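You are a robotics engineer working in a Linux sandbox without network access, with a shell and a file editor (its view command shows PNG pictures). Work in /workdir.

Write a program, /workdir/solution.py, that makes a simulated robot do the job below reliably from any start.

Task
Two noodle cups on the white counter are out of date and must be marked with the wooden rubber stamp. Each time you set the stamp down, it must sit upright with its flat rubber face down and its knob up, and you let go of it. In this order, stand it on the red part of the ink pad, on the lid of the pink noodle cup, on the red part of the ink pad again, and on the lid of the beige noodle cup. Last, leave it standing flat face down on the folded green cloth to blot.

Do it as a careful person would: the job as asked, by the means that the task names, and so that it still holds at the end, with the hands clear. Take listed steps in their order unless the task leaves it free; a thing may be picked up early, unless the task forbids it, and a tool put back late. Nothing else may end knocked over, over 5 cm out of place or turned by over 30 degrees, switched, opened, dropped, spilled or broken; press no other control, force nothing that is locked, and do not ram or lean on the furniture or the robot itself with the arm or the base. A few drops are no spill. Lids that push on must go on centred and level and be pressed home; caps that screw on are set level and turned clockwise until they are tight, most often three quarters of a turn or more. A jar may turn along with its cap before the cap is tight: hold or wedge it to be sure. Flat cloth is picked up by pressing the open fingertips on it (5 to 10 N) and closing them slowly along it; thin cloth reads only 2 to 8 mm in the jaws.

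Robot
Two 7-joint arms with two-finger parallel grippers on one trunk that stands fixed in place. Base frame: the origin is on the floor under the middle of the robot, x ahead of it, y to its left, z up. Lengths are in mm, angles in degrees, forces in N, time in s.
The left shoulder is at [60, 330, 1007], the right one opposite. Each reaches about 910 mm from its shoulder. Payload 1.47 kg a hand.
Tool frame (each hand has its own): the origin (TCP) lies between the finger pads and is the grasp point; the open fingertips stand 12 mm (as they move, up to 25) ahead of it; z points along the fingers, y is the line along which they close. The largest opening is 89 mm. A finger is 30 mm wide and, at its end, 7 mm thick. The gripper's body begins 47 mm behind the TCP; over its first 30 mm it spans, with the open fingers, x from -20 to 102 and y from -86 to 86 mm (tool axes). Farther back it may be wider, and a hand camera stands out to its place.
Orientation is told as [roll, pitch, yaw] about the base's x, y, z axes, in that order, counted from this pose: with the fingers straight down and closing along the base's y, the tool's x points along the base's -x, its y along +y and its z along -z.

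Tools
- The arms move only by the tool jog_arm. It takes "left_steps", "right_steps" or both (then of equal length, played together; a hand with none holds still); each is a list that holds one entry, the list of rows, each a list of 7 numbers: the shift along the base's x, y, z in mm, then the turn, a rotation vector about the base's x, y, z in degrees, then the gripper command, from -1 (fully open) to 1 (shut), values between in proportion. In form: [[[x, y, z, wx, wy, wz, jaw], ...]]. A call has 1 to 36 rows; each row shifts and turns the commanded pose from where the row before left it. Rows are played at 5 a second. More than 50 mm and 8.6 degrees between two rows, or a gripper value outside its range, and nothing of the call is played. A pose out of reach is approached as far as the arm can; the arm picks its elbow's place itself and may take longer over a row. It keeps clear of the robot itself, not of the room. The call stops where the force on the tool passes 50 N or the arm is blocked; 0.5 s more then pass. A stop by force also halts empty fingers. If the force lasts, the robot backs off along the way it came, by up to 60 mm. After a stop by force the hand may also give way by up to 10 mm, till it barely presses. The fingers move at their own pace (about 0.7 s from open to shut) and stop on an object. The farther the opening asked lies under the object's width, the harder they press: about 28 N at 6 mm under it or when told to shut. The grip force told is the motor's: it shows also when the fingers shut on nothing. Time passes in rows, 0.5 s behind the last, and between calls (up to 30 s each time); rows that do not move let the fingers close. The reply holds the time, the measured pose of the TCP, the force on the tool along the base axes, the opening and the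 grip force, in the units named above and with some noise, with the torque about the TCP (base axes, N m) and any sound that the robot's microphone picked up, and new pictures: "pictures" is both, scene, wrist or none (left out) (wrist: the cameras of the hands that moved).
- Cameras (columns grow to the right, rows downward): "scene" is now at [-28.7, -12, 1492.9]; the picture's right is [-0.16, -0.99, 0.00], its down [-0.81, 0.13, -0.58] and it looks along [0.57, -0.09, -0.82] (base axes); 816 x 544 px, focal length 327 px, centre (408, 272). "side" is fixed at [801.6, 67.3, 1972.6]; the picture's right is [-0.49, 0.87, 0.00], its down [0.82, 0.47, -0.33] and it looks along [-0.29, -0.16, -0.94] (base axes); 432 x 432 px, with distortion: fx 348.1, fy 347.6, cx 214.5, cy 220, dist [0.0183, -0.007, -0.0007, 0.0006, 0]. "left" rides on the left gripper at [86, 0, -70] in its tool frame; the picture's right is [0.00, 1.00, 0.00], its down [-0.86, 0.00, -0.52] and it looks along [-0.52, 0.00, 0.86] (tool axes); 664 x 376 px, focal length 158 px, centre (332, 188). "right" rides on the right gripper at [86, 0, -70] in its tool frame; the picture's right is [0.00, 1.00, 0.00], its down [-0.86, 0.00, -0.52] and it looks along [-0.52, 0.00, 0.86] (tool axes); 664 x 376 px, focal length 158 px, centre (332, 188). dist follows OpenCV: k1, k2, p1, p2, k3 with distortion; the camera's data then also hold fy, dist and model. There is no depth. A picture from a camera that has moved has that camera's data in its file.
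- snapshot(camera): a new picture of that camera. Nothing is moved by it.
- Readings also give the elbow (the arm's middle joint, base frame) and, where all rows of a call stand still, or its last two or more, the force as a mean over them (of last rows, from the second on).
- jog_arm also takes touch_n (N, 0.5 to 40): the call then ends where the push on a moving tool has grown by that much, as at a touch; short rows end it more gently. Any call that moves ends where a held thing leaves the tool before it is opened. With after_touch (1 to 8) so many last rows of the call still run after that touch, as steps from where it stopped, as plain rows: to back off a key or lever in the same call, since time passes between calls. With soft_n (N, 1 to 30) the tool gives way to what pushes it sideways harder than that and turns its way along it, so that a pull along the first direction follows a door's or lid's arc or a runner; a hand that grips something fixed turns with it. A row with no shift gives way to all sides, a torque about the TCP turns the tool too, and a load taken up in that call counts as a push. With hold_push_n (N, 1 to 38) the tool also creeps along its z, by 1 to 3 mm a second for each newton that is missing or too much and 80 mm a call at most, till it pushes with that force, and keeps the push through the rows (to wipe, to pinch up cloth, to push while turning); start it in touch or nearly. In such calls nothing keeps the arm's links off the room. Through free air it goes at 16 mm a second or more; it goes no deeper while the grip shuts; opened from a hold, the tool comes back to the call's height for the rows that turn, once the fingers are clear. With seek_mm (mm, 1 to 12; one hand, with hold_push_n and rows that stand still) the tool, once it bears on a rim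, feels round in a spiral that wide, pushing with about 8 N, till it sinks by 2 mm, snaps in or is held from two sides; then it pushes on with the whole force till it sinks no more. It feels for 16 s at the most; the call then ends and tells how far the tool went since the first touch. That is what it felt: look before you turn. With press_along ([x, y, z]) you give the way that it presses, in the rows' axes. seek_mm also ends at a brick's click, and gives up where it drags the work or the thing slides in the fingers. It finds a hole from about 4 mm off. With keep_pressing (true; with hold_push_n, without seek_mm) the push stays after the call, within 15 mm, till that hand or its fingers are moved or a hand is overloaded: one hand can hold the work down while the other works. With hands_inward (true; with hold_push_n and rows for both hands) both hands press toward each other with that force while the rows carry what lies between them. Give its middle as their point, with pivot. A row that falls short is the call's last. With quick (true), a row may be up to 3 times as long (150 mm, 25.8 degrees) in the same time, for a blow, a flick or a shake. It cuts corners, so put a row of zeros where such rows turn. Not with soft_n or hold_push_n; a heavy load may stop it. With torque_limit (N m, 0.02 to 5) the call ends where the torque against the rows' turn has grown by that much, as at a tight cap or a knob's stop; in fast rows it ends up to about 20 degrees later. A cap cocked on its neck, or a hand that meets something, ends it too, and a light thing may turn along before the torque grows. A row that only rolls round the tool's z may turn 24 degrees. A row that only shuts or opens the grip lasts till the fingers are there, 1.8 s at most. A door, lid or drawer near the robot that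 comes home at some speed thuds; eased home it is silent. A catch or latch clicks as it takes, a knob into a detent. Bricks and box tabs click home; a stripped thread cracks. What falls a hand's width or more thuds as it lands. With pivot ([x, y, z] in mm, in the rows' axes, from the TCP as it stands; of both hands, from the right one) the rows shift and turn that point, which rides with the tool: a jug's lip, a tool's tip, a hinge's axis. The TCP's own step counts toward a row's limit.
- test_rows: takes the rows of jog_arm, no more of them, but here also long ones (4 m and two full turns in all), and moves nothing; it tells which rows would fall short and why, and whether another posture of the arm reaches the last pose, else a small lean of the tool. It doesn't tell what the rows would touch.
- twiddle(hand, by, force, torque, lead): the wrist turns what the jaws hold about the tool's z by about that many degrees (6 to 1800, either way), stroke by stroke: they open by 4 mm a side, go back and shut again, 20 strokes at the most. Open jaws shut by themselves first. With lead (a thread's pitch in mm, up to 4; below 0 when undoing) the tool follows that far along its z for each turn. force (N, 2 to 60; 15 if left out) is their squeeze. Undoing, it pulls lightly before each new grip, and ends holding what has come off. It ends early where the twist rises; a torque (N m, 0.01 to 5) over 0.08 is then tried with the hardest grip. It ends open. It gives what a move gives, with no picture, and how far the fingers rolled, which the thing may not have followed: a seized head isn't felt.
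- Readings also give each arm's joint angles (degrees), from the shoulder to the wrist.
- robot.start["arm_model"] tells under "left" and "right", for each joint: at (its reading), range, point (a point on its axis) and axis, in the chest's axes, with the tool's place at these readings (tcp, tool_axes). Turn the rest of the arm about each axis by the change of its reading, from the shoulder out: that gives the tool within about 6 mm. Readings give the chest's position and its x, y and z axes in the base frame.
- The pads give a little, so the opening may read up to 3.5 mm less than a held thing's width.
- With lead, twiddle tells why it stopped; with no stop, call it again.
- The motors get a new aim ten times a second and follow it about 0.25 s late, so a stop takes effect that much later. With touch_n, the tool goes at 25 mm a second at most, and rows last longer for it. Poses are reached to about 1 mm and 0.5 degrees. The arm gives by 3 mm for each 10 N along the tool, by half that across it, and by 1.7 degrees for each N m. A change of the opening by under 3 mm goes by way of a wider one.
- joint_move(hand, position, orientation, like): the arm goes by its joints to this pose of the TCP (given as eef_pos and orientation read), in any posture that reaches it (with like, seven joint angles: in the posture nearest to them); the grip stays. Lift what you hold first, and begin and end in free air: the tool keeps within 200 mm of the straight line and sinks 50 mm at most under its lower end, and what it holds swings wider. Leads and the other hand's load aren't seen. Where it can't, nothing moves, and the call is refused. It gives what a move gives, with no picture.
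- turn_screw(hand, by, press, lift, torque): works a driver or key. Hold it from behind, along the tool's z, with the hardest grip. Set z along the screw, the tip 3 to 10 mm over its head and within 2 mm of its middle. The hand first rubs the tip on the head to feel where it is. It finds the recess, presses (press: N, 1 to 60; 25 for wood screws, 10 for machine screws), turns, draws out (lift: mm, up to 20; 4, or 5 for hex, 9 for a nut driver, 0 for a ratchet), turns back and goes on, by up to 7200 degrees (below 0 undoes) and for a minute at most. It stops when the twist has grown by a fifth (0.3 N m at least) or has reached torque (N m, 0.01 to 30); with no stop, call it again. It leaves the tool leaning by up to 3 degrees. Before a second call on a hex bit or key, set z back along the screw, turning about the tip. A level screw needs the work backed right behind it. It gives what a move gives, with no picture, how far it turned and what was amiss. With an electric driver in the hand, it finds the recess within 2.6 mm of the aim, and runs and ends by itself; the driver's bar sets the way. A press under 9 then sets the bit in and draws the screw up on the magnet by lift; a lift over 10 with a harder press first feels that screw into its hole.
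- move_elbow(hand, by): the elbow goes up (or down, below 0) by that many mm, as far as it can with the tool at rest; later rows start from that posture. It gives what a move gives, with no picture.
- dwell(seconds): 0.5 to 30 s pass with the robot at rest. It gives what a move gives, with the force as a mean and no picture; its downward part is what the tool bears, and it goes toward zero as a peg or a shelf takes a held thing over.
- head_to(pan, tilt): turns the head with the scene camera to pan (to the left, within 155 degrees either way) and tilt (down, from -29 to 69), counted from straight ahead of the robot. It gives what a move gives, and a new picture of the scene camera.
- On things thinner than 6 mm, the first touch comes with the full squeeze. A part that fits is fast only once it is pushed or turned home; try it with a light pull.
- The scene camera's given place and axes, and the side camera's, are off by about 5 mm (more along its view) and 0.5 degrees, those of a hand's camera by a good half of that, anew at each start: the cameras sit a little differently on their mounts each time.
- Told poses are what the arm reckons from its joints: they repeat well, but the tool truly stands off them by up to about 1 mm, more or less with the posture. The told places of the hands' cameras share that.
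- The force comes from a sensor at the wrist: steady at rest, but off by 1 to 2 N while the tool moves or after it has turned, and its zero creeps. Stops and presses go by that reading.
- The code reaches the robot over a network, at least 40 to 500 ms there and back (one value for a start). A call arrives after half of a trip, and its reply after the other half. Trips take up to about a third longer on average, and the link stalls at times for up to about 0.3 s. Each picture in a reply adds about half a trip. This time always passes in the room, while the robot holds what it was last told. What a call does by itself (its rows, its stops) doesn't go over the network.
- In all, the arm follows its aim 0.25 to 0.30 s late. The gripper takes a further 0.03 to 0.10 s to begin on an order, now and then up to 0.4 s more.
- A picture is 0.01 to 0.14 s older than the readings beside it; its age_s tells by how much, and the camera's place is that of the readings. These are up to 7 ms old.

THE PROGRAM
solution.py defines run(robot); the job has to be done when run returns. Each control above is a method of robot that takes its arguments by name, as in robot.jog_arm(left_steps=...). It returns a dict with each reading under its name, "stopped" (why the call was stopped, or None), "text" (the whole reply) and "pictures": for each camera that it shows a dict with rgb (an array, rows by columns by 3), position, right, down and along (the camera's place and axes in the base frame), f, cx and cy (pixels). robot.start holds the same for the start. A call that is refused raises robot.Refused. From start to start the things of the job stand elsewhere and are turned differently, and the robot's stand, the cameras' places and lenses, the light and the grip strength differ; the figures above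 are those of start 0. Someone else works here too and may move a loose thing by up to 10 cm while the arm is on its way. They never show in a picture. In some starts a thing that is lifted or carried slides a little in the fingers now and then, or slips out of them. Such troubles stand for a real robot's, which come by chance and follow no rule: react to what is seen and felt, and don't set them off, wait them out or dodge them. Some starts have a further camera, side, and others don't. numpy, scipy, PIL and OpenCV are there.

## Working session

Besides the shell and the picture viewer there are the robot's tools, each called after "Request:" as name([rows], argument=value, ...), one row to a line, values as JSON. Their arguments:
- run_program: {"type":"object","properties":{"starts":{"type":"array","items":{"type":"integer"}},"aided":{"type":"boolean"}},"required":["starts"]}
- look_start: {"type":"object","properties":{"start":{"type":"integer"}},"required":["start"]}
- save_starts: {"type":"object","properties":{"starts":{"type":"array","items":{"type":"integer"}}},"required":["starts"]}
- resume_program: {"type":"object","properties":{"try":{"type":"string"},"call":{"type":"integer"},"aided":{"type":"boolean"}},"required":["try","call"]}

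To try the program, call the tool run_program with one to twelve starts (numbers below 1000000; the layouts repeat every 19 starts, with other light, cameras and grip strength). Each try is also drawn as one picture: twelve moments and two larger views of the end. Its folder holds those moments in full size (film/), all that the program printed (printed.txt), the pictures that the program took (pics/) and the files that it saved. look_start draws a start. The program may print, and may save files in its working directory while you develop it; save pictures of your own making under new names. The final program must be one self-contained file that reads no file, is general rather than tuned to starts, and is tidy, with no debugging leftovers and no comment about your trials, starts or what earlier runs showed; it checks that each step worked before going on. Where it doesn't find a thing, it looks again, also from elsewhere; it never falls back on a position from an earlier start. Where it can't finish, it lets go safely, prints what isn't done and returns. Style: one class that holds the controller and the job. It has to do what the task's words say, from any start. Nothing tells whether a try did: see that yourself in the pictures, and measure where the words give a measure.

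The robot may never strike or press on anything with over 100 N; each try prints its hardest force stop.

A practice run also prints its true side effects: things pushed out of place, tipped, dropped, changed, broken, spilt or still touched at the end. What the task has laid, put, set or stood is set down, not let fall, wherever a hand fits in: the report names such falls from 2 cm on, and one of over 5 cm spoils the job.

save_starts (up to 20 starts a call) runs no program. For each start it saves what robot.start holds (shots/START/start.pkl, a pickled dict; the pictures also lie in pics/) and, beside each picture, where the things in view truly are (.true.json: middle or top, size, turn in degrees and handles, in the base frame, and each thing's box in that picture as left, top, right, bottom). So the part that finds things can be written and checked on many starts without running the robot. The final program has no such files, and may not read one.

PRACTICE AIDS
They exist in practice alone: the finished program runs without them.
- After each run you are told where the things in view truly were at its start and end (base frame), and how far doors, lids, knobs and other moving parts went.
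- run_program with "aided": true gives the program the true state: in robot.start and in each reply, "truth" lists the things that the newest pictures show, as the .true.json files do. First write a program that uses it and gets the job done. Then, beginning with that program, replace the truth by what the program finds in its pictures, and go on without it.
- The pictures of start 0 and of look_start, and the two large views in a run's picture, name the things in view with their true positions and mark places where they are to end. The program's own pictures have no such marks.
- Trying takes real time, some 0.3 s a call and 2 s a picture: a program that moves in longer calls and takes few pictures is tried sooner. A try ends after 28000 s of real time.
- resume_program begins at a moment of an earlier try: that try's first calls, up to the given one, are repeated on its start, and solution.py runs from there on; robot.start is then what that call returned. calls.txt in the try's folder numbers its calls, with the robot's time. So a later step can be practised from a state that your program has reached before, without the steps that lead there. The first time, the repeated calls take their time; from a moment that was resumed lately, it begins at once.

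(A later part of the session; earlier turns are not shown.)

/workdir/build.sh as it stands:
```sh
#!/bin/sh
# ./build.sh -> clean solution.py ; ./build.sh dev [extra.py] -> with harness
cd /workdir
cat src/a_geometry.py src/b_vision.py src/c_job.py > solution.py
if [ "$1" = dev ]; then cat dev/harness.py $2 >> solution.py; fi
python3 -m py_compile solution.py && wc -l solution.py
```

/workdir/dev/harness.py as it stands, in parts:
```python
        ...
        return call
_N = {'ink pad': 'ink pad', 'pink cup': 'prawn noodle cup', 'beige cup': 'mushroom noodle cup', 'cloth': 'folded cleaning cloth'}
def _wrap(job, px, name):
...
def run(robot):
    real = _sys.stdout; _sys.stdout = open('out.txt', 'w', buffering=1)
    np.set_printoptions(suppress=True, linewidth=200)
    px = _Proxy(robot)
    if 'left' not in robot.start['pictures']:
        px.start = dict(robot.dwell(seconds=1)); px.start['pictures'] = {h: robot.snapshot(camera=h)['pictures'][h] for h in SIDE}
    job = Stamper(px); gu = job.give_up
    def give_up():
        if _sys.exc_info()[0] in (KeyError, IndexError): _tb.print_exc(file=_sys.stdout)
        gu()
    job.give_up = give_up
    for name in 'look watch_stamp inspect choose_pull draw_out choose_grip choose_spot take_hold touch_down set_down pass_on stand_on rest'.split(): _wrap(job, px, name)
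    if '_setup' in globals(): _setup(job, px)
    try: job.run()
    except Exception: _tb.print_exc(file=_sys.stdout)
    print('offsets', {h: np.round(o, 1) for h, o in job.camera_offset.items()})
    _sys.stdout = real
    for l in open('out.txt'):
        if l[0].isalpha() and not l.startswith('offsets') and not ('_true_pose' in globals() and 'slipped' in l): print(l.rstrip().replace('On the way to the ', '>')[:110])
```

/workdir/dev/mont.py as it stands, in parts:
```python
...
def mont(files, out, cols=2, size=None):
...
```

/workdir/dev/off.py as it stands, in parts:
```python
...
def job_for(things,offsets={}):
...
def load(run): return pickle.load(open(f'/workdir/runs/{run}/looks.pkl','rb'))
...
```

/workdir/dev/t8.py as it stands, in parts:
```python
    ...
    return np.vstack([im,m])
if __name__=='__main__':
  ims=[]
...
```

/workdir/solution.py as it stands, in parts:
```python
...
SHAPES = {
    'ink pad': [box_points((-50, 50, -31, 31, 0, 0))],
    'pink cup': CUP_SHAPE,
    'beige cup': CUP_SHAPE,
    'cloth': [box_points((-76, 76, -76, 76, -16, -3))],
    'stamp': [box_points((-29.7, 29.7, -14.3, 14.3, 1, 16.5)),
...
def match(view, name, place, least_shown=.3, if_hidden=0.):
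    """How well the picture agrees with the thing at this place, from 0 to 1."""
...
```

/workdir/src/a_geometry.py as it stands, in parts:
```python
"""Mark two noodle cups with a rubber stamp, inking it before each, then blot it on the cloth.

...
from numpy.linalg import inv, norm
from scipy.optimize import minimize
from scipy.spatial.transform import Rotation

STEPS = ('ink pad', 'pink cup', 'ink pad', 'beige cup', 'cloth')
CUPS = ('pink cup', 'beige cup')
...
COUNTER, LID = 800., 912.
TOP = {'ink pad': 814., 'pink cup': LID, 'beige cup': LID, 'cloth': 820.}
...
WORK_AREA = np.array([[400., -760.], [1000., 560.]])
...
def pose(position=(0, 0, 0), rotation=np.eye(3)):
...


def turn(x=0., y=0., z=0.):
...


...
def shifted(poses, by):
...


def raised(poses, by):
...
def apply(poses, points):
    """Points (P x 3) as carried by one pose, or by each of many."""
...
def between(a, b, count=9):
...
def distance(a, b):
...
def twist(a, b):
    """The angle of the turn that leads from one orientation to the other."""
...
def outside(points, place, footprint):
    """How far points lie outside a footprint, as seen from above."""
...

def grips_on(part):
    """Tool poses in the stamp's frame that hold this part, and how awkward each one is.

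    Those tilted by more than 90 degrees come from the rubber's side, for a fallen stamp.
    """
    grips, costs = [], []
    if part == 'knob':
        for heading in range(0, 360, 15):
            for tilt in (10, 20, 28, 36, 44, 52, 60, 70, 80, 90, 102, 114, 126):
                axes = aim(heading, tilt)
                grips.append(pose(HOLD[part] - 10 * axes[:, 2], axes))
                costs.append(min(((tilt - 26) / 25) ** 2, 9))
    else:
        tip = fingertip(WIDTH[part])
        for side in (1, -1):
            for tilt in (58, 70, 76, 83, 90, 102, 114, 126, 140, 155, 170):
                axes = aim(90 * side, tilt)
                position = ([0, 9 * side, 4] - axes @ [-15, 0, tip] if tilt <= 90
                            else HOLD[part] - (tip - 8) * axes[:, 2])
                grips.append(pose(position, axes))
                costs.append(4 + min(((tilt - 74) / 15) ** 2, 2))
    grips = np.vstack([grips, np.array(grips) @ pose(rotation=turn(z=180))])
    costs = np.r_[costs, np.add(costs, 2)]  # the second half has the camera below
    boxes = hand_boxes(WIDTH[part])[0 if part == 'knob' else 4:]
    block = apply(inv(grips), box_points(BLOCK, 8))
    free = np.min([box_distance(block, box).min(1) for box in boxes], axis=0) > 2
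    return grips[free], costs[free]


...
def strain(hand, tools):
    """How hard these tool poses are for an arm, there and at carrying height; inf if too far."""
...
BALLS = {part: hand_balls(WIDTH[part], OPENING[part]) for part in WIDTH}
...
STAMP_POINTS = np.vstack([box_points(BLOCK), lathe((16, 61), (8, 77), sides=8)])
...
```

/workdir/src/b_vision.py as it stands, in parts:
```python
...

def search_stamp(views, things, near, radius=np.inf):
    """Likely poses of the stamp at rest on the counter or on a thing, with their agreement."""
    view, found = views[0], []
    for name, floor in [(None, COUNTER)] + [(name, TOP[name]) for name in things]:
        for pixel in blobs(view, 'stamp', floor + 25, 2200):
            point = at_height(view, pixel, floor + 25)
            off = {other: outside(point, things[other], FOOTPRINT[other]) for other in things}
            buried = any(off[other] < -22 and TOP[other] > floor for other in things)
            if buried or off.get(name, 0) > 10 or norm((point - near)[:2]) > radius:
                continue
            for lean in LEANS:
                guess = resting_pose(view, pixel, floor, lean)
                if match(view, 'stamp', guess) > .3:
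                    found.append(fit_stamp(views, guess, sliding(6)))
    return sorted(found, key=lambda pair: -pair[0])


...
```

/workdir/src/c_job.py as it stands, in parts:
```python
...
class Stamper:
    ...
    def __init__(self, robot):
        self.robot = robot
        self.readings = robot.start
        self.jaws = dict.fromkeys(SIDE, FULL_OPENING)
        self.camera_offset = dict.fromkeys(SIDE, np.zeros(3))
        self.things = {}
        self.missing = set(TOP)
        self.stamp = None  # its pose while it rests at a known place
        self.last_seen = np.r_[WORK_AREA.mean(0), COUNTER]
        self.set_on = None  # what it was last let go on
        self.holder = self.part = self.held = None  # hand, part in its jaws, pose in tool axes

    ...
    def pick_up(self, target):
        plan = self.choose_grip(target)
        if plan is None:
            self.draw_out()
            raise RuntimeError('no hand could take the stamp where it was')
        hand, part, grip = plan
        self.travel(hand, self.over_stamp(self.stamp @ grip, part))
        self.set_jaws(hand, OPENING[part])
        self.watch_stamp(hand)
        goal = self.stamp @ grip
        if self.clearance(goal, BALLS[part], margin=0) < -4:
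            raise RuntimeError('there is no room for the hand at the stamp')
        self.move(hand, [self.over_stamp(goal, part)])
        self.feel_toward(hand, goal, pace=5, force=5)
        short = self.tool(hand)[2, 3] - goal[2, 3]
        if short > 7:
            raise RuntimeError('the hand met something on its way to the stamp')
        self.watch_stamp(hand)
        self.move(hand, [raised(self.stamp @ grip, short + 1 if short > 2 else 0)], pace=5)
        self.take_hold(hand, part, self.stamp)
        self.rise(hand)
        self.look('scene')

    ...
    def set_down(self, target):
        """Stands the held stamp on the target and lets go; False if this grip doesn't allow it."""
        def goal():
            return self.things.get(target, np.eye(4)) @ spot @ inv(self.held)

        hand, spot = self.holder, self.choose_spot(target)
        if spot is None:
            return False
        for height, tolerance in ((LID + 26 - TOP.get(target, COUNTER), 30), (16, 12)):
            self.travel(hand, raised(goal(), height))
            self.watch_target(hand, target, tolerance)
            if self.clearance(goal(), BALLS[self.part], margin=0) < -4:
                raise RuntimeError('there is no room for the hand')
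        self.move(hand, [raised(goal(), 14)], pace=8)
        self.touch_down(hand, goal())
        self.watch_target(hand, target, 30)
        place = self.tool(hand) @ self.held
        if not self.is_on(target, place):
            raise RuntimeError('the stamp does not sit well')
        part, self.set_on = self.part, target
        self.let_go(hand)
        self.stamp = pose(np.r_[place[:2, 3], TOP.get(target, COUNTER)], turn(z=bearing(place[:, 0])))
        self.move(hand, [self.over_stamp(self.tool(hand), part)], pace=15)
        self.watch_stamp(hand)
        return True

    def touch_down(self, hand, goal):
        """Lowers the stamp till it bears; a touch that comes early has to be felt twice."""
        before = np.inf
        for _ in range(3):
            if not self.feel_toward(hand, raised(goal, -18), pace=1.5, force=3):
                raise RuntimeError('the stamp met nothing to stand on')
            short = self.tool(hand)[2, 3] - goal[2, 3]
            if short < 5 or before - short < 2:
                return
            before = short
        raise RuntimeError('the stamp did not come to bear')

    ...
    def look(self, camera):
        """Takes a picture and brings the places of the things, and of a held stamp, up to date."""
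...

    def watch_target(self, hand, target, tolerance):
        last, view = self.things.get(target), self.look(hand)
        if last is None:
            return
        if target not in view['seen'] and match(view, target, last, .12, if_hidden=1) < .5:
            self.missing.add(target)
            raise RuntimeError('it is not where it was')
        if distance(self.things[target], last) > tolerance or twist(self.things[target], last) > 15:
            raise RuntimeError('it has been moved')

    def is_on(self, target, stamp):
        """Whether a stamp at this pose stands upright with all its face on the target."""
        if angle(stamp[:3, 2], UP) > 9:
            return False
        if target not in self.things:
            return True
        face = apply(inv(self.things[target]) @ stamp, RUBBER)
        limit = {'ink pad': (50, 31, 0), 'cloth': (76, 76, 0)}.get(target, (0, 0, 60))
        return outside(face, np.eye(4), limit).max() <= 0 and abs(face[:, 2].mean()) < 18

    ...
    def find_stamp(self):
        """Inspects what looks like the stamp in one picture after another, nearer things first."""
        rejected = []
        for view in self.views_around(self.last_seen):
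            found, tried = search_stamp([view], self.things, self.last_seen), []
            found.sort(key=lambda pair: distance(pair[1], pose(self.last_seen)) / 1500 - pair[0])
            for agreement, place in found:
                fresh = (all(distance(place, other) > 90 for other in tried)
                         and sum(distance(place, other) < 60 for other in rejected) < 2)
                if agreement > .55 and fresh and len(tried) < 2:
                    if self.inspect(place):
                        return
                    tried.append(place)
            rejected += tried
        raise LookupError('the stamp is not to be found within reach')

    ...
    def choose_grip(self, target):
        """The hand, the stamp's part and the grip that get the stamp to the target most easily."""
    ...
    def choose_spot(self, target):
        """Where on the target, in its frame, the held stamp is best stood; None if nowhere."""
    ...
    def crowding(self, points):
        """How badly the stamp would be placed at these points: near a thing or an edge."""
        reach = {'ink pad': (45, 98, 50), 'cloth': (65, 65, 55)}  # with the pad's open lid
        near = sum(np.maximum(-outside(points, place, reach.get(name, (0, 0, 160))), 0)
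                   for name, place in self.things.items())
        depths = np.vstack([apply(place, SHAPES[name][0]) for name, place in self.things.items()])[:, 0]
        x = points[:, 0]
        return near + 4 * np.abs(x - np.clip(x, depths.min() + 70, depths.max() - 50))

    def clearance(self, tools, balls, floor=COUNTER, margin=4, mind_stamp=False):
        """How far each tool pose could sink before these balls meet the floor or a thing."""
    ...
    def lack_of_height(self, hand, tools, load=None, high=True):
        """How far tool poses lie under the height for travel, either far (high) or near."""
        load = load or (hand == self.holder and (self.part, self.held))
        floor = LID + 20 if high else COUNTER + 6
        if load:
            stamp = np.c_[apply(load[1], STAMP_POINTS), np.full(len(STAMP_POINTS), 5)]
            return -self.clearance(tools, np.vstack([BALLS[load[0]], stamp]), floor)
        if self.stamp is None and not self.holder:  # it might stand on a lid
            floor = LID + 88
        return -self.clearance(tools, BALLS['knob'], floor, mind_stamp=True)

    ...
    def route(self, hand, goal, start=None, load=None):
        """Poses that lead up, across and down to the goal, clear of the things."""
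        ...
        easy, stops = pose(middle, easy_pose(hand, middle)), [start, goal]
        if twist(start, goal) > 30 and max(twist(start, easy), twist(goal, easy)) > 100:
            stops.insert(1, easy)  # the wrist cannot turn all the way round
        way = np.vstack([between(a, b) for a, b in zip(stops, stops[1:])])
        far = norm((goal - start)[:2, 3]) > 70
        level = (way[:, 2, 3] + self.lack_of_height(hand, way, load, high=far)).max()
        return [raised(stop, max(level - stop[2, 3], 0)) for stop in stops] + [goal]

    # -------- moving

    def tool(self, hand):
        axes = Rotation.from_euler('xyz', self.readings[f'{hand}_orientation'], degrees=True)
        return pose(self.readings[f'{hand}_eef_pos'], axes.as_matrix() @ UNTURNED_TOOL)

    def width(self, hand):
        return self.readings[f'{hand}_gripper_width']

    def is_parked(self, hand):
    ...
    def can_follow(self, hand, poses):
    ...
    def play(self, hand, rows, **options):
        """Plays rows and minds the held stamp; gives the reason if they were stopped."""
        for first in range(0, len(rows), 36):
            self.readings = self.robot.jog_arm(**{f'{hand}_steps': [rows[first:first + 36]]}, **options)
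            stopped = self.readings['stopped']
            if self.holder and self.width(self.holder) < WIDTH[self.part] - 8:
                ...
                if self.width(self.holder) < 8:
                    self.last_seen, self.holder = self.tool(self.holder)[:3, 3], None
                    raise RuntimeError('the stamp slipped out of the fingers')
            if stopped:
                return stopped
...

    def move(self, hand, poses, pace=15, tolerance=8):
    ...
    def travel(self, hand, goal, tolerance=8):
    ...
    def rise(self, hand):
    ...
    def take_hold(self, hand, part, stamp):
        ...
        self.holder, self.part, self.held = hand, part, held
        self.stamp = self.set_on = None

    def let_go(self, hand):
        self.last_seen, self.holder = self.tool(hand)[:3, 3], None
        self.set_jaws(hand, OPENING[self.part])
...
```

```bash
cd /workdir && cp -r src my/src_021 && cp solution.py my/solution_021.py && python3 - <<'EOF'
import re
p='src/c_job.py'; s=open(p).read()
def rep(a,b):
    global s
    assert s.count(a)==1,(s.count(a),a)
    s=s.replace(a,b)
rep("""        self.take_hold(hand, part, self.stamp)
        self.rise(hand)
""","""        self.take_hold(hand, part, self.stamp)
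        self.move(hand, [raised(self.tool(hand), 20)], pace=10)
""")
rep("""        for height, tolerance in ((LID + 26 - TOP.get(target, COUNTER), 30), (16, 12)):
            self.travel(hand, raised(goal(), height))
            self.watch_target(hand, target, tolerance)
            if self.clearance(goal(), BALLS[self.part], margin=0) < -4:
                raise RuntimeError('there is no room for the hand')
        self.move(hand, [raised(goal(), 14)], pace=8)
        self.touch_down(hand, goal())
        self.watch_target(hand, target, 30)
""","""        self.carry(raised(goal(), 20 - self.clearance(goal(), load_balls(self.part, self.held),
                                                      margin=12)))
        for height, tolerance in ((18, 30), (14, 12)):
            self.watch_things(hand, self.places_of(target), tolerance)
            if self.clearance(goal(), BALLS[self.part], margin=0) < -4:
                raise RuntimeError('there is no room for the hand')
            self.travel(hand, raised(goal(), height))
        self.touch_down(hand, goal())
        self.watch_things(hand, self.places_of(target), 30)
""")
rep("""    def touch_down(self, hand, goal):
""","""    def carry(self, goal):
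        \"\"\"Carries the stamp low, so that it cannot fall far, and minds the cups on the way.\"\"\"
        hand, cups = self.holder, self.places_of(*CUPS)
        way = self.route(hand, goal)
        low = self.low_route(way)
        if self.can_follow(hand, low[::3] + [goal]):
            way = low
        for first in range(0, len(way), 7):
            self.watch_things(hand, cups, 20)
            self.move(hand, way[first:first + 7], pace=25)

    def touch_down(self, hand, goal):
""")
a=s.index("    def watch_target("); b=s.index("    def is_on(")
s=s[:a]+'''    def places_of(self, *names):
        return {name: self.things[name] for name in names if name in self.things}

    def watch_things(self, hand, places, tolerance):
        """Looks whether those of these things that are near the hand are still at their places."""
        view = self.look(hand)
        for name, last in places.items():
            if distance(last, self.tool(hand)) > 320:
                continue
            if name not in view['seen'] and match(view, name, last, .12, if_hidden=1) < .5:
                self.missing.add(name)
                raise RuntimeError(f'the {name} is not where it was')
            if distance(self.things[name], last) > tolerance or twist(self.things[name], last) > 15:
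                raise RuntimeError(f'the {name} has been moved')

'''+s[b:]
rep("""        depths = np.vstack([apply(place, SHAPES[name][0]) for name, place in self.things.items()])[:, 0]
        x = points[:, 0]
        return near + 4 * np.abs(x - np.clip(x, depths.min() + 70, depths.max() - 50))
""","""        return near + 4 * np.maximum(70 - self.depth_within(points), 0)

    def depth_within(self, points):
        \"\"\"How far points lie within the strip of the counter that the things show to be free.\"\"\"
        x = np.vstack([apply(place, SHAPES[name][0]) for name, place in self.things.items()])[:, 0]
        return np.minimum(points[..., 0] - x.min(), x.max() + 20 - points[..., 0])
""")
rep("""            stamp = np.c_[apply(load[1], STAMP_POINTS), np.full(len(STAMP_POINTS), 5)]
            return -self.clearance(tools, np.vstack([BALLS[load[0]], stamp]), floor)
""","""            return -self.clearance(tools, load_balls(*load), floor)
""")
rep("""    # -------- moving
""","""    def low_route(self, route):
        \"\"\"A route for the held stamp, bent and lowered so that a fall would do least harm.\"\"\"
        way = route[:1]
        for a, b in zip(route, route[1:-1]):
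            way += between(a, b, 2 + int(max(distance(a, b) / 22, twist(a, b) / 7)))[1:]
        index = np.arange(len(way))
        waves = np.sin(np.outer((1, 2), np.pi * index / index[-1]))
        bends = np.array(list(product(range(-125, 126, 25), (0, -30, 30)))) @ waves
        ways = np.array([shifted(way, np.outer(bend, (1, 0, 0))) for bend in bends])
        margin = np.minimum(8 + 12 * np.minimum(index, index[::-1]), 55)[:, None]
        room = self.clearance(ways, load_balls(self.part, self.held), TOP['ink pad'], margin)
        ways[..., 2, 3] = maximum_filter1d(ways[..., 2, 3] - room + 14, 3)
        stamps = (ways @ self.held)[..., :3, 3]
        fall = stamps[..., 2] - COUNTER
        harm = fall / 350 + np.maximum(1 - self.depth_within(stamps) / (fall + 30), 0)
        costs = (harm[:, 1:] * distance(ways[:, 1:], ways[:, :-1])).sum(1)
        costs += 5 * strain(self.holder, ways[:, 1:-1]).max(1, initial=0)
        return [*ways[costs.argmin()], route[-1]] if np.isfinite(costs.min()) else route

    # -------- moving
""")
open(p,'w').write(s)
p='src/a_geometry.py'; s=open(p).read()
rep("from scipy.optimize","from scipy.ndimage import maximum_filter1d\nfrom scipy.optimize")
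rep("def grips_on(part):",'''def load_balls(part, held):
    """The hand with the stamp, held by this part and at this pose in tool axes, as balls."""
    stamp = np.c_[apply(held, STAMP_POINTS), np.full(len(STAMP_POINTS), 5)]
    return np.vstack([BALLS[part], stamp])


def grips_on(part):''')
open(p,'w').write(s)
EOF
cat > dev/o6.py <<'EOF'
# offline: low routes on all layouts
from off import *
import glob, time
def things_of(s):
    d=json.load(open(glob.glob(f'/workdir/shots/{s}/pics/*scene.true.json')[0])); d=d if isinstance(d,list) else d.get('things',d)
    T={}
    for t in d:
        n={'prawn noodle cup':'pink cup','mushroom noodle cup':'beige cup','folded cleaning cloth':'cloth','ink pad':'ink pad','rubber stamp':'stamp'}.get(t['name'])
        if n and not (n=='ink pad' and n in T and 'top' not in t):
            c=t.get('top') or t['centre']; T[n]=pose((c[0],c[1],TOP.get(n,800)),turn(z=0 if n in CUPS else t['yaw']))
    return T
if __name__=='__main__':
  ims=[]; tot=np.zeros(3)
  for s in range(19):
    T=things_of(s); st=T.pop('stamp'); j=job_for(T); j.can_follow=lambda *a:True; j.park=lambda h:None
    im=np.full((200,400,3),255,np.uint8); px=lambda p:(int(190-p[1]/2.8),int(200-(p[0]-420)/2.6))
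    for n,P in T.items(): cv2.polylines(im,[cv2.convexHull(np.array([px(p) for p in apply(P,SHAPES[n][0])]))],True,(0,0,0))
    for target in STEPS:
        j.stamp=st; j.holder=None; hand,part,grip=j.choose_grip(target)
        j.holder,j.part,j.held,j.stamp=hand,part,inv(grip),None; j.tools[hand]=raised(st@grip,20)
        spot=j.choose_spot(target)
        if spot is None: break
        st=T[target]@spot; g=st@grip; g=raised(g,20-j.clearance(g,load_balls(part,j.held),margin=12))
        c=time.process_time(); low=j.low_route(j.route(hand,g)); c=time.process_time()-c
        P=np.array([(t@j.held)[:3,3] for t in [j.tools[hand]]+low])
        for a,b in zip(P,P[1:]):
            hi=max(a[2],b[2])>870; onlid=min(outside((a+b)/2,T[c],(0,0,45)) for c in CUPS)<0
            tot[0 if not hi else 1 if onlid else 2]+=norm((a-b)[:2])
            cv2.line(im,px(a),px(b),(0,0,255) if hi else (0,160,0),1)
        j.tools[hand]=raised(g,100)
    cv2.putText(im,str(s),(3,15),0,.5,(0,0,0)); ims.append(im)
  print(tot/19,c); mont(ims,'/workdir/my/low.png',3)
EOF
cd dev && time python3 o6.py
```

```text
[623.39 194.12 813.85] 0.053281558999998424
real	0m30.399s
user	0m26.264s
sys	0m2.638s
```

View /workdir/my/low.png

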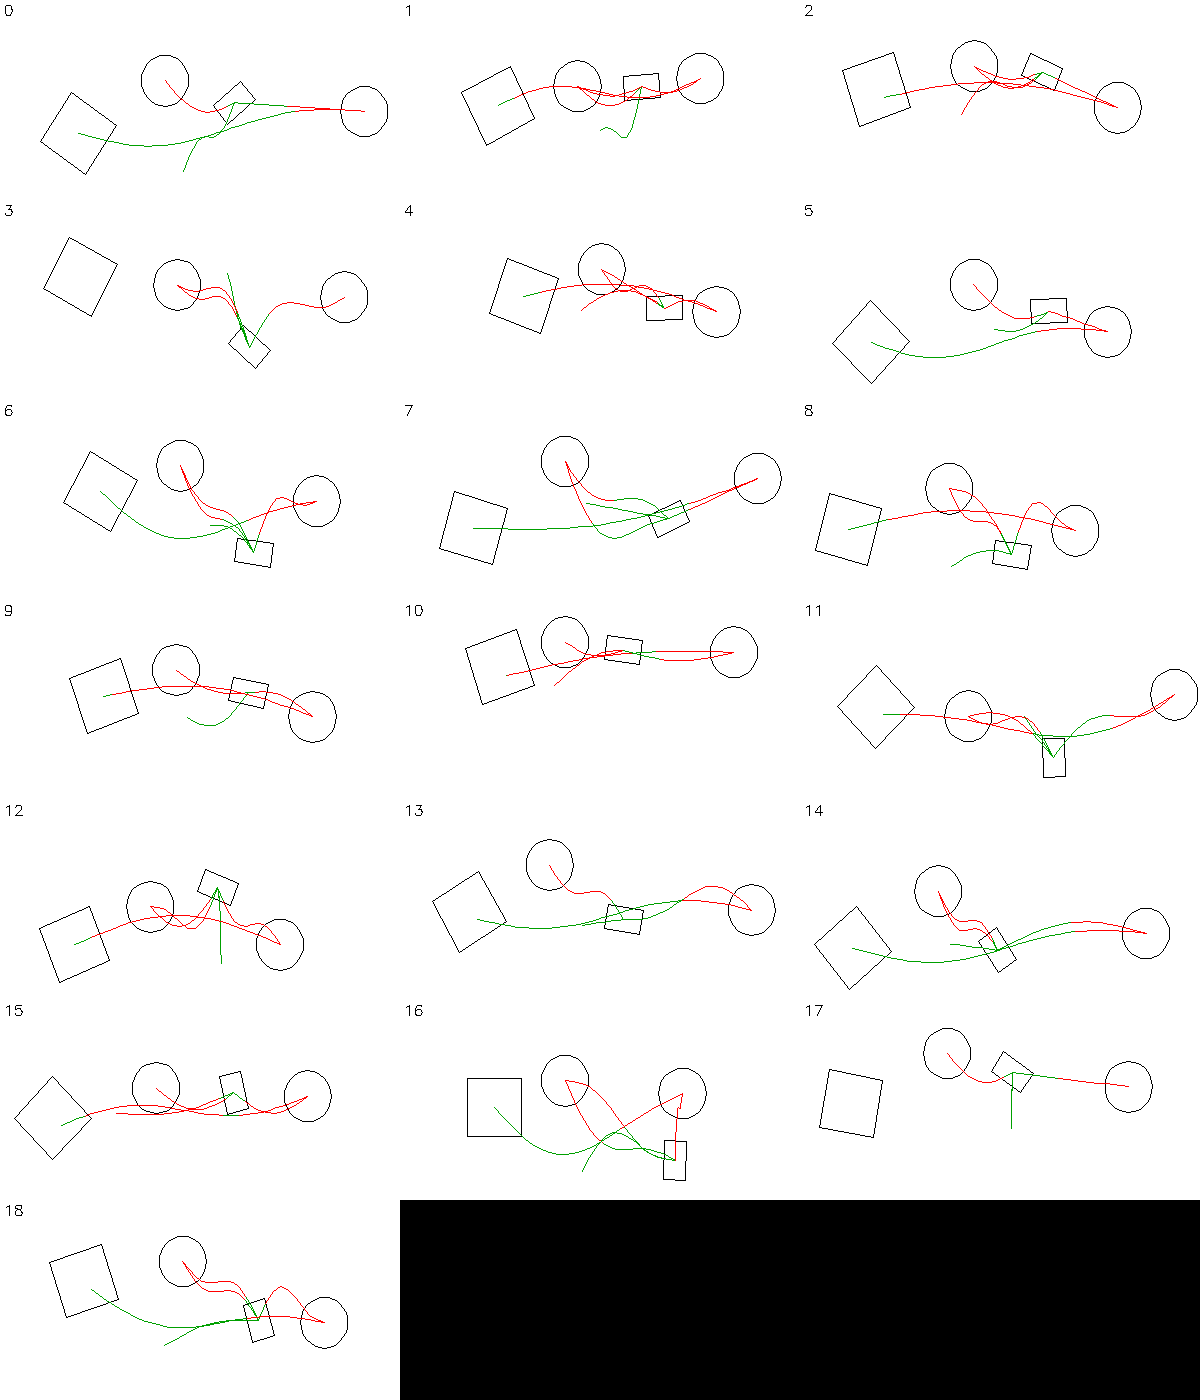

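```bash
cd /workdir && python3 - <<'EOF'
p='src/c_job.py'; s=open(p).read()
def rep(a,b):
    global s
    assert s.count(a)==1,(s.count(a),a)
    s=s.replace(a,b)
rep("index[::-1]), 55)","index[::-1]), 44)")
rep("harm = fall / 350 +","harm = .15 + fall / 350 +")
open(p,'w').write(s)
EOF
cd dev && python3 o6.py; cd ..; sed -i "s/'look watch_stamp inspect/'look carry watch_stamp inspect/" dev/harness.py; ./build.sh dev
```

```text
[726.05 194.4  689.16] 0.05876483699999824
1355 solution.py
```

Request:
run_program(starts=[128,114,118], aided=true)

```text
start 128: the program ran to its end; ended at 192 s after 168 calls; force stops 0; side effects: stamp tipped; stamp on the floor; picture: runs/022_start128/film.png
truly, at the start (base frame, mm): rubber stamp middle [565.0, 111.0, 839.0], turned 84.0 degrees; ink pad top [549.0, -21.0, 814.0], turned -145.0 degrees; prawn noodle cup middle [703.0, 145.0, 856.0], turned -165.0 degrees; mushroom noodle cup middle [593.0, -437.0, 856.0], turned -8.0 degrees; folded cleaning cloth middle [555.0, 384.0, 810.0], turned 40.0 degrees; ink pad middle [570.0, -51.0, 808.0], turned -145.0 degrees
truly, at the end (base frame, mm): rubber stamp middle [464.0, -591.0, 16.0], turned -77.0 degrees; ink pad top [549.0, -21.0, 814.0], turned -145.0 degrees; prawn noodle cup middle [703.0, 145.0, 856.0], turned -166.0 degrees; mushroom noodle cup middle [593.0, -437.0, 856.0], turned -8.0 degrees; folded cleaning cloth middle [555.0, 384.0, 810.0], turned 40.0 degrees; scan key middle [665.0, 610.0, 829.0], slid to -0.0 (shut 0.0, open 2.0)
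truly, parts that move: scan key slides from 0 (shut) to 2 (open) mm: -0 at the start, -0 to -0 on the way, -0 at the end; biscuit price key slides from 0 (shut) to 2 (open) mm: -0 at the start, -0 to -0 on the way, -0 at the end; rusk price key slides from 0 (shut) to 2 (open) mm: -0 at the start, -0 to -0 on the way, -0 at the end; sweets price key slides from 0 (shut) to 2 (open) mm: -0 at the start, -0 to -0 on the way, -0 at the end; shop scale tare button slides from 0 (shut) to 2 (open) mm: -0 at the start, -0 to -0 on the way, -0 at the end; print key slides from 0 (shut) to 2 (open) mm: -0 at the start, -0 to -0 on the way, -0 at the end; left counter drawer slides from 0 (shut) to 380 (open) mm: 0 at the start, 0 to 0 on the way, 0 at the end; printer lid turns from 0 (shut) to 105 (open) degrees: -0 at the start, -0 to -0 on the way, -0 at the end
>beige cup: the stamp slipped out of the fingers.
While backing off: stopped in row 1 (right hand): the held thing left the tool; the commanded pose is now the 
Stopped: the stamp is not to be found within reach. Not done: standing the stamp on the beige cup, then the cl

start 114: the program ran to its end; ended at 184 s after 151 calls; force stops 0; side effects: none; picture: runs/022_start114/film.png
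truly, at the start (base frame, mm): rubber stamp middle [495.0, 17.0, 839.0], turned -78.0 degrees; ink pad top [673.0, -124.0, 814.0], turned -50.0 degrees; prawn noodle cup middle [730.0, 70.0, 856.0], turned -90.0 degrees; mushroom noodle cup middle [650.0, -488.0, 856.0], turned 131.0 degrees; folded cleaning cloth middle [593.0, 312.0, 810.0], turned 146.0 degrees
truly, at the end (base frame, mm): rubber stamp middle [592.0, 311.0, 859.0], turned -26.0 degrees; ink pad top [673.0, -124.0, 814.0], turned -50.0 degrees; prawn noodle cup middle [730.0, 70.0, 856.0], turned -90.0 degrees; mushroom noodle cup middle [650.0, -488.0, 856.0], turned 131.0 degrees; folded cleaning cloth middle [593.0, 312.0, 810.0], turned 146.0 degrees; scan key middle [665.0, 560.0, 829.0], slid to -0.0 (shut 0.0, open 2.0); price checker middle [680.0, 560.0, 814.0], turned -90.0 degrees
truly, parts that move: scan key slides from 0 (shut) to 2 (open) mm: -0 at the start, -0 to -0 on the way, -0 at the end; left counter drawer slides from 0 (shut) to 380 (open) mm: 0 at the start, 0 to 0 on the way, 0 at the end; shop scale tare button slides from 0 (shut) to 2 (open) mm: -0 at the start, -0 to -0 on the way, -0 at the end; biscuit price key slides from 0 (shut) to 2 (open) mm: -0 at the start, -0 to -0 on the way, -0 at the end; rusk price key slides from 0 (shut) to 2 (open) mm: -0 at the start, -0 to -0 on the way, -0 at the end; sweets price key slides from 0 (shut) to 2 (open) mm: -0 at the start, -0 to -0 on the way, -0 at the end; print key slides from 0 (shut) to 2 (open) mm: -0 at the start, -0 to -0 on the way, -0 at the end; printer lid turns from 0 (shut) to 105 (open) degrees: -0 at the start, -0 to -0 on the way, -0 at the end
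Both cups are stamped and the stamp stands on the cloth.

start 118: the program ran to its end; ended at 173 s after 172 calls; force stops 0; side effects: none; picture: runs/022_start118/film.png
truly, at the start (base frame, mm): rubber stamp middle [653.0, 25.0, 839.0], turned 80.0 degrees; ink pad top [659.0, -209.0, 814.0], turned 91.0 degrees; prawn noodle cup middle [760.0, -33.0, 856.0], turned 93.0 degrees; mushroom noodle cup middle [649.0, -354.0, 856.0], turned 82.0 degrees; folded cleaning cloth middle [690.0, 185.0, 810.0], turned -110.0 degrees
truly, at the end (base frame, mm): rubber stamp middle [690.0, 186.0, 859.0], turned 130.0 degrees; ink pad top [659.0, -209.0, 814.0], turned 91.0 degrees; prawn noodle cup middle [760.0, -33.0, 856.0], turned 94.0 degrees; mushroom noodle cup middle [649.0, -354.0, 856.0], turned 82.0 degrees; folded cleaning cloth middle [690.0, 185.0, 810.0], turned -110.0 degrees
truly, parts that move: shop scale tare button slides from 0 (shut) to 2 (open) mm: -0 at the start, -0 to -0 on the way, -0 at the end; biscuit price key slides from 0 (shut) to 2 (open) mm: -0 at the start, -0 to -0 on the way, -0 at the end; rusk price key slides from 0 (shut) to 2 (open) mm: -0 at the start, -0 to -0 on the way, -0 at the end; sweets price key slides from 0 (shut) to 2 (open) mm: -0 at the start, -0 to -0 on the way, -0 at the end; print key slides from 0 (shut) to 2 (open) mm: -0 at the start, -0 to -0 on the way, -0 at the end; left counter drawer slides from 0 (shut) to 380 (open) mm: 0 at the start, 0 to 0 on the way, 0 at the end; printer lid turns from 0 (shut) to 105 (open) degrees: -0 at the start, -0 to -0 on the way, -0 at the end; scan key slides from 0 (shut) to 2 (open) mm: -0 at the start, -0 to -0 on the way,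 -0 at the end
Both cups are stamped and the stamp stands on the cloth.
```

```bash
cd /workdir && grep -n -B14 -A12 "slipped" runs/022_start128/out.txt | cut -c1-210; echo; head -30 runs/022_start114/out.txt | cut -c1-170
```

```text
62-  96.8 #88 watch_stamp ['right']  | knob [546. -21. 875.] tilt 0 yaw 33 err [-0. -0.  0.] true tilt 0 yaw 35.0 cpu 0.2
63-  96.8 #88 set_down ['ink pad'] True cpu 1.3
64-  96.8 #88 stand_on ['ink pad']  cpu 1.9
65-  96.8 #89 choose_grip ['beige cup'] right knob tilt 28 head 3 strain 0.4 cam 0.5 cpu 0.7
66- 100.2 #91 look ['right'] clot ink  pink cpu 0.1
67- 100.2 #91 watch_stamp ['right']  | knob [543. -19. 875.] tilt 0 yaw 34 err [-3.  2.  0.] true tilt 0 yaw 35.0 cpu 0.2
68- 104.5 #94 look ['right'] ink  cpu 0.2
69- 104.5 #94 watch_stamp ['right']  | knob [544. -20. 875.] tilt 0 yaw 35 err [-2.  1.  0.] true tilt 0 yaw 35.0 cpu 0.4
70- 107.4 #96 take_hold ['right', 'knob']  | knob [544. -20. 875.] tilt 0 yaw 35 err [-2.  0.  0.] true tilt 0 yaw 35.0 w 30.8 F [0.4, -0.1, 0.0] j [ 43.  13.  -9. 124. -34.  21.  59.] cpu 0.0
71- 108.7 #98 look ['scene'] clot ink  pink | knob [544. -19. 895.] tilt 0 yaw 35 err [-2.  1.  0.] true tilt 0 yaw 35.0 cpu 0.1
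72- 108.7 #99 choose_spot ['beige cup'] [ 0. -0.] cpu 0.0
73- 108.7 #101 look ['right'] clot ink  | knob [544. -19. 895.] tilt 0 yaw 35 err [-2.  1.  0.] true tilt 0 yaw 35.0 cpu 0.3
74- 112.0 #103 look ['right'] ink  | knob [ 599. -145.  894.] tilt 0 yaw 39 err [-1. -0.  2.] true tilt 0 yaw 39.0 cpu 0.3
75-    ! 105 ['heard: thud'] None
76:On the way to the beige cup: the stamp slipped out of the fingers.
77-    ! 106 [] stopped in row 1 (right hand): the held thing left the tool; the commanded pose is now the measured one
78-While backing off: stopped in row 1 (right hand): the held thing left the tool; the commanded pose is now the measured one.
79- 118.4 #107 look ['right'] beig ink  pink cpu 0.1
80- 122.9 #110 look ['right']  cpu 0.1
81- 124.7 #113 look ['right']  cpu 0.1
82- 129.2 #116 look ['right']  cpu 0.1
83- 130.9 #119 look ['right']  cpu 0.1
84- 130.9 #119 inspect [] False cpu 3.3
85- 137.7 #121 rest ['right']  cpu 0.0
86- 137.7 #122 look ['scene'] beig clot ink  pink cpu 0.1
87- 137.7 #123 look ['side'] beig clot ink  pink cpu 0.1
88- 141.1 #126 look ['left'] clot pink cpu 0.1

   3.2 #1 rest ['left']  cpu 0.0
   6.9 #3 rest ['right']  cpu 0.0
   8.6 #6 look ['scene'] beig clot ink  pink ERR ink pad 14 ERR pink cup 13 ERR beige cup 16 ERR cloth 14 cpu 0.3
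   8.6 #7 look ['scene'] beig clot ink  pink ERR ink pad 14 ERR pink cup 13 ERR beige cup 16 ERR cloth 14 cpu 0.1
  13.9 #10 look ['right'] clot ink  pink ERR pink cup 13 ERR cloth 14 cpu 0.1
  16.1 #13 look ['right'] ink  pink ERR pink cup 13 cpu 0.1
  16.1 #13 inspect [] True | knob [495.  17. 861.] tilt 0 yaw 102 err [-0.  0.  0.] true tilt 0 yaw -78.0 cpu 1.5
  16.1 #14 choose_grip ['ink pad'] right knob tilt 28 head 12 strain 0.3 cam 0.5 cpu 0.2
  20.5 #16 look ['right'] clot ink  cpu 0.1
  20.5 #16 watch_stamp ['right']  | knob [494.  17. 861.] tilt 0 yaw 103 err [-1.  0.  0.] true tilt 0 yaw -78.0 cpu 0.2
  25.1 #19 look ['right'] clot ink  cpu 0.1
  25.1 #19 watch_stamp ['right']  | knob [494.  17. 861.] tilt 0 yaw 103 err [-1. -0.  0.] true tilt 0 yaw -78.0 cpu 0.2
  28.0 #21 take_hold ['right', 'knob']  | knob [494.  17. 861.] tilt 0 yaw 103 err [-1. -0.  0.] true tilt 0 yaw -78.0 w 31.1 F [-0.1, 0.1, 0.0] j [ -7.  18.  48. 126. -6
  29.3 #23 look ['scene'] clot pink ERR pink cup 13 | knob [493.  17. 881.] tilt 0 yaw 103 err [-2.  0. -0.] true tilt 0 yaw -78.0 cpu 0.2
  29.3 #24 choose_spot ['ink pad'] [ 0. -0.] cpu 0.0
  29.3 #26 look ['right'] clot ink  | knob [493.  17. 881.] tilt 0 yaw 103 err [-2.  0. -0.] true tilt 0 yaw -78.0 cpu 0.2
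  33.6 #28 look ['right'] clot ink  pink | knob [632. -60. 895.] tilt 0 yaw 117 err [-2. -1. -0.] true tilt 0 yaw -63.0 cpu 0.2
  36.3 #29 carry []  cpu 0.5
  36.3 #30 look ['right'] clot ink  pink | knob [ 672. -124.  900.] tilt 0 yaw 130 err [-1. -1. -0.] true tilt 0 yaw -51.0 cpu 0.1
  38.0 #32 look ['right'] ink  pink | knob [ 674. -123.  892.] tilt 0 yaw 130 err [-1. -0.  0.] true tilt 0 yaw -51.0 cpu 0.2
  42.7 #34 touch_down ['right']  | knob [ 676. -123.  875.] tilt 0 yaw 129 w 31.1 F [0.0, 0.0, 0.7] j [-35.  42.  58. 106. -46.  30.   5.] cpu 0.0
  42.7 #35 look ['right'] ink  | knob [ 676. -123.  875.] tilt 0 yaw 129 err [-1. -1.  0.] true tilt 0 yaw -52.0 cpu 0.3
  46.2 #38 look ['right'] clot ink  pink cpu 0.1
  46.2 #38 watch_stamp ['right']  | knob [ 678. -122.  875.] tilt 0 yaw 128 err [ 1. -0.  0.] true tilt 0 yaw -52.0 cpu 0.2
  46.2 #38 set_down ['ink pad'] True cpu 1.3
  46.2 #38 stand_on ['ink pad']  cpu 4.7
  46.2 #39 choose_grip ['pink cup'] right knob tilt 36 head 23 strain 0.1 cam 0.6 cpu 0.3
  49.0 #41 look ['right'] clot ink  pink cpu 0.1
  49.0 #41 watch_stamp ['right']  | knob [ 677. -122.  875.] tilt 0 yaw 128 err [ 0. -0.  0.] true tilt 0 yaw -52.0 cpu 0.2
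  53.5 #44 look ['right'] ink  pink cpu 0.1
```

```bash
cd /workdir && sed -n 100,108p runs/022_start128/calls.txt | tr '\n' ';'; echo; ls runs/022_start128/pics | grep -E "^1[12].*png" | tr '\n' ' '; for f in runs/022_start128/pics/1[12]*right.json; do echo -n "$(basename $f) "; python3 -c "
import json;d=json.load(open('$f'));print(d['position'],d['along'])"; done
```

```text
100 109.2 s test_rows;101 109.3 s snapshot;102 112.0 s jog_arm;103 112.1 s snapshot;104 115.5 s jog_arm;105 117.6 s dwell;106 118.4 s jog_arm;107 118.5 s snapshot;108 119.4 s test_rows;
114_scene.png 117_right.png 119_right.png 124_right.png 128_right.png 117_right.json [582.3, -15.6, 1006.1] [-0.0526, -0.0066, -0.9986]
119_right.json [636.7, -137.6, 1004.9] [-0.0537, -0.0144, -0.9985]
124_right.json [655.6, -280.0, 1103.1] [-0.0518, -0.0158, -0.9986]
128_right.json [792.8, -701.0, 1173.0] [0.1644, -0.0842, -0.9828]
--
```

```bash
cd /workdir && python3 dev/mont.py my/slip128.png 2 runs/022_start128/pics/119_right.png runs/022_start128/pics/124_right.png runs/021_start128/pics/121_right.png runs/021_start128/pics/131_right.png
```

```text
(no output)
```

View /workdir/my/slip128.png

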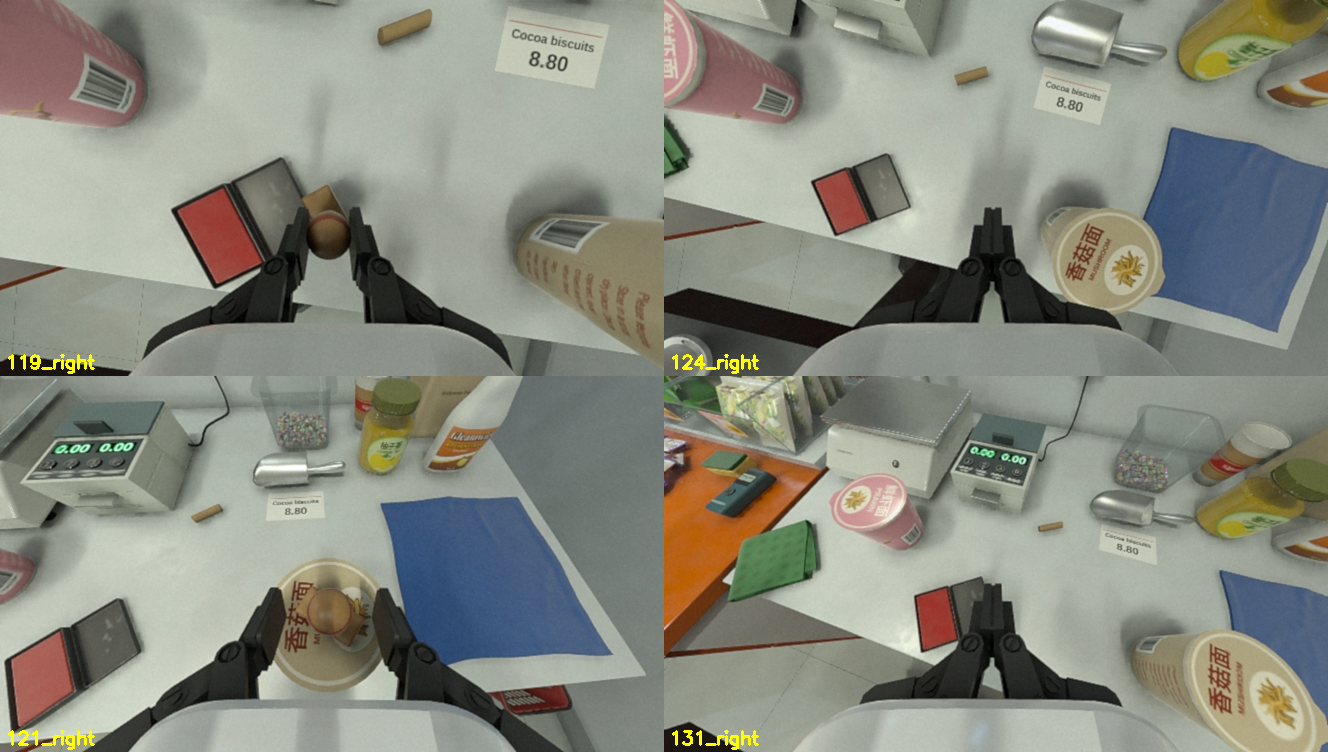

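```bash
cd /workdir; python3 - <<'EOF'
import json,glob
seen={}
for f in glob.glob('/workdir/shots/14/pics/*.true.json')+glob.glob('/workdir/shots/7/pics/*.true.json')+glob.glob('/workdir/shots/0/pics/*.true.json'):
    d=json.load(open(f)); d=d if isinstance(d,list) else d.get('things',d)
    for t in d: seen[(f.split('/')[3],t['name'])]=(t.get('centre') or t.get('top'),t.get('size'),t.get('foot_top_z'))
for k in sorted(seen):
    if 'key' not in k[1]: print(k,*seen[k])
EOF
```

```text
('0', 'folded cleaning cloth') [593.0, 312.0, 810.0] [161.0, 168.0, 20.0] [799.0, 821.0]
('0', 'ink pad') [673.0, -124.0, 814.0] [96.0, 58.0] None
('0', 'mushroom noodle cup') [650.0, -488.0, 856.0] [132.0, 132.0, 112.0] [800.0, 912.0]
('0', 'prawn noodle cup') [730.0, 70.0, 856.0] [132.0, 132.0, 112.0] [800.0, 912.0]
('0', 'rubber stamp') [495.0, 17.0, 839.0] [62.0, 32.0, 78.0] [800.0, 878.0]
('14', 'folded cleaning cloth') [555.0, 384.0, 810.0] [161.0, 168.0, 20.0] [799.0, 821.0]
('14', 'ink pad') [570.0, -51.0, 808.0] [110.0, 144.0, 16.0] [800.0, 816.0]
('14', 'mushroom noodle cup') [593.0, -437.0, 856.0] [132.0, 132.0, 112.0] [800.0, 912.0]
('14', 'prawn noodle cup') [703.0, 145.0, 856.0] [132.0, 132.0, 112.0] [800.0, 912.0]
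('14', 'rubber stamp') [565.0, 111.0, 839.0] [62.0, 32.0, 78.0] [800.0, 878.0]
('7', 'folded cleaning cloth') [607.0, 326.0, 810.0] [161.0, 168.0, 20.0] [799.0, 821.0]
('7', 'ink pad') [598.0, -236.0, 808.0] [110.0, 144.0, 16.0] [800.0, 816.0]
('7', 'mushroom noodle cup') [736.0, -470.0, 856.0] [132.0, 132.0, 112.0] [800.0, 912.0]
('7', 'prawn noodle cup') [780.0, 70.0, 856.0] [132.0, 132.0, 112.0] [800.0, 912.0]
('7', 'rubber stamp') [671.0, 10.0, 839.0] [62.0, 32.0, 78.0] [800.0, 878.0]
```

View /workdir/runs/022_start128/pics/128_right.png

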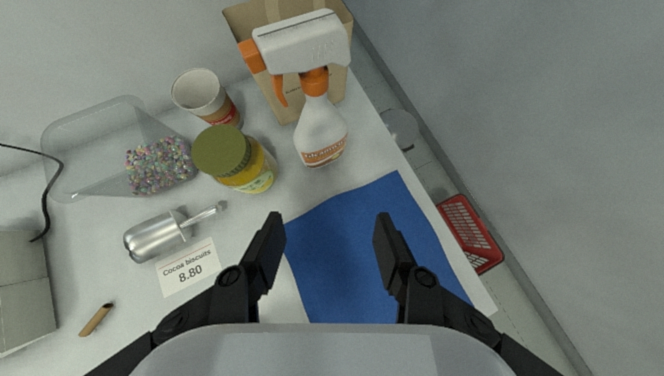

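```bash
cd /workdir && python3 - <<'EOF'
p='src/c_job.py'; s=open(p).read()
def rep(a,b):
    global s
    assert s.count(a)==1,(s.count(a),a)
    s=s.replace(a,b)
rep("""        self.last_seen = np.r_[WORK_AREA.mean(0), COUNTER]
""","""        self.last_seen, self.search_radius = np.r_[WORK_AREA.mean(0), COUNTER], np.inf
""")
rep("""            found, tried = search_stamp([view], self.things, self.last_seen), []
""","""            found, tried = search_stamp([view], self.things, self.last_seen, self.search_radius), []
""")
rep("""        self.stamp = self.set_on = None

""","""        self.stamp = self.set_on = None
        self.search_radius = 400

""")
rep("""                    self.last_seen, self.holder = self.tool(self.holder)[:3, 3], None
""","""                    self.let_go(self.holder)
""")
rep("""        return near + 4 * np.maximum(70 - self.depth_within(points), 0)

    def depth_within(self, points):
        \"\"\"How far points lie within the strip of the counter that the things show to be free.\"\"\"
        x = np.vstack([apply(place, SHAPES[name][0]) for name, place in self.things.items()])[:, 0]
        return np.minimum(points[..., 0] - x.min(), x.max() + 20 - points[..., 0])
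""","""        (front, back), x = self.free_strip(), points[:, 0]
        return near + 4 * np.abs(x - np.clip(x, front + 70, back - 50))

    def free_strip(self):
        \"\"\"The depths between which the things show that there is free counter.\"\"\"
        corners = np.vstack([apply(place, SHAPES[name][0]) for name, place in self.things.items()])
        return corners[:, 0].min(), corners[:, 0].max()
""")
rep("""range(-125, 126, 25), (0, -30, 30))""","""range(-125, 151, 25), (0, -25, 25, -50, 50))""")
rep("""        fall = stamps[..., 2] - COUNTER
        harm = .15 + fall / 350 + np.maximum(1 - self.depth_within(stamps) / (fall + 30), 0)
""","""        (front, back), x, fall = self.free_strip(), stamps[..., 0], stamps[..., 2] - COUNTER
        harm = (.15 + fall / 350 + 1.5 * np.maximum(1 - (x - front) / (1.6 * fall + 40), 0)
                + np.maximum(x - back + 50, 0) / 30)
""")
rep("def search_stamp(views, things, near, radius=np.inf):","") if False else None
open(p,'w').write(s)
EOF
sed -i 's/def search_stamp(views, things, near, radius=np.inf):/def search_stamp(views, things, near, radius):/' src/b_vision.py; cd dev && python3 o6.py
```

```text
[706.11 206.9  785.27] 0.10117170200000203
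```

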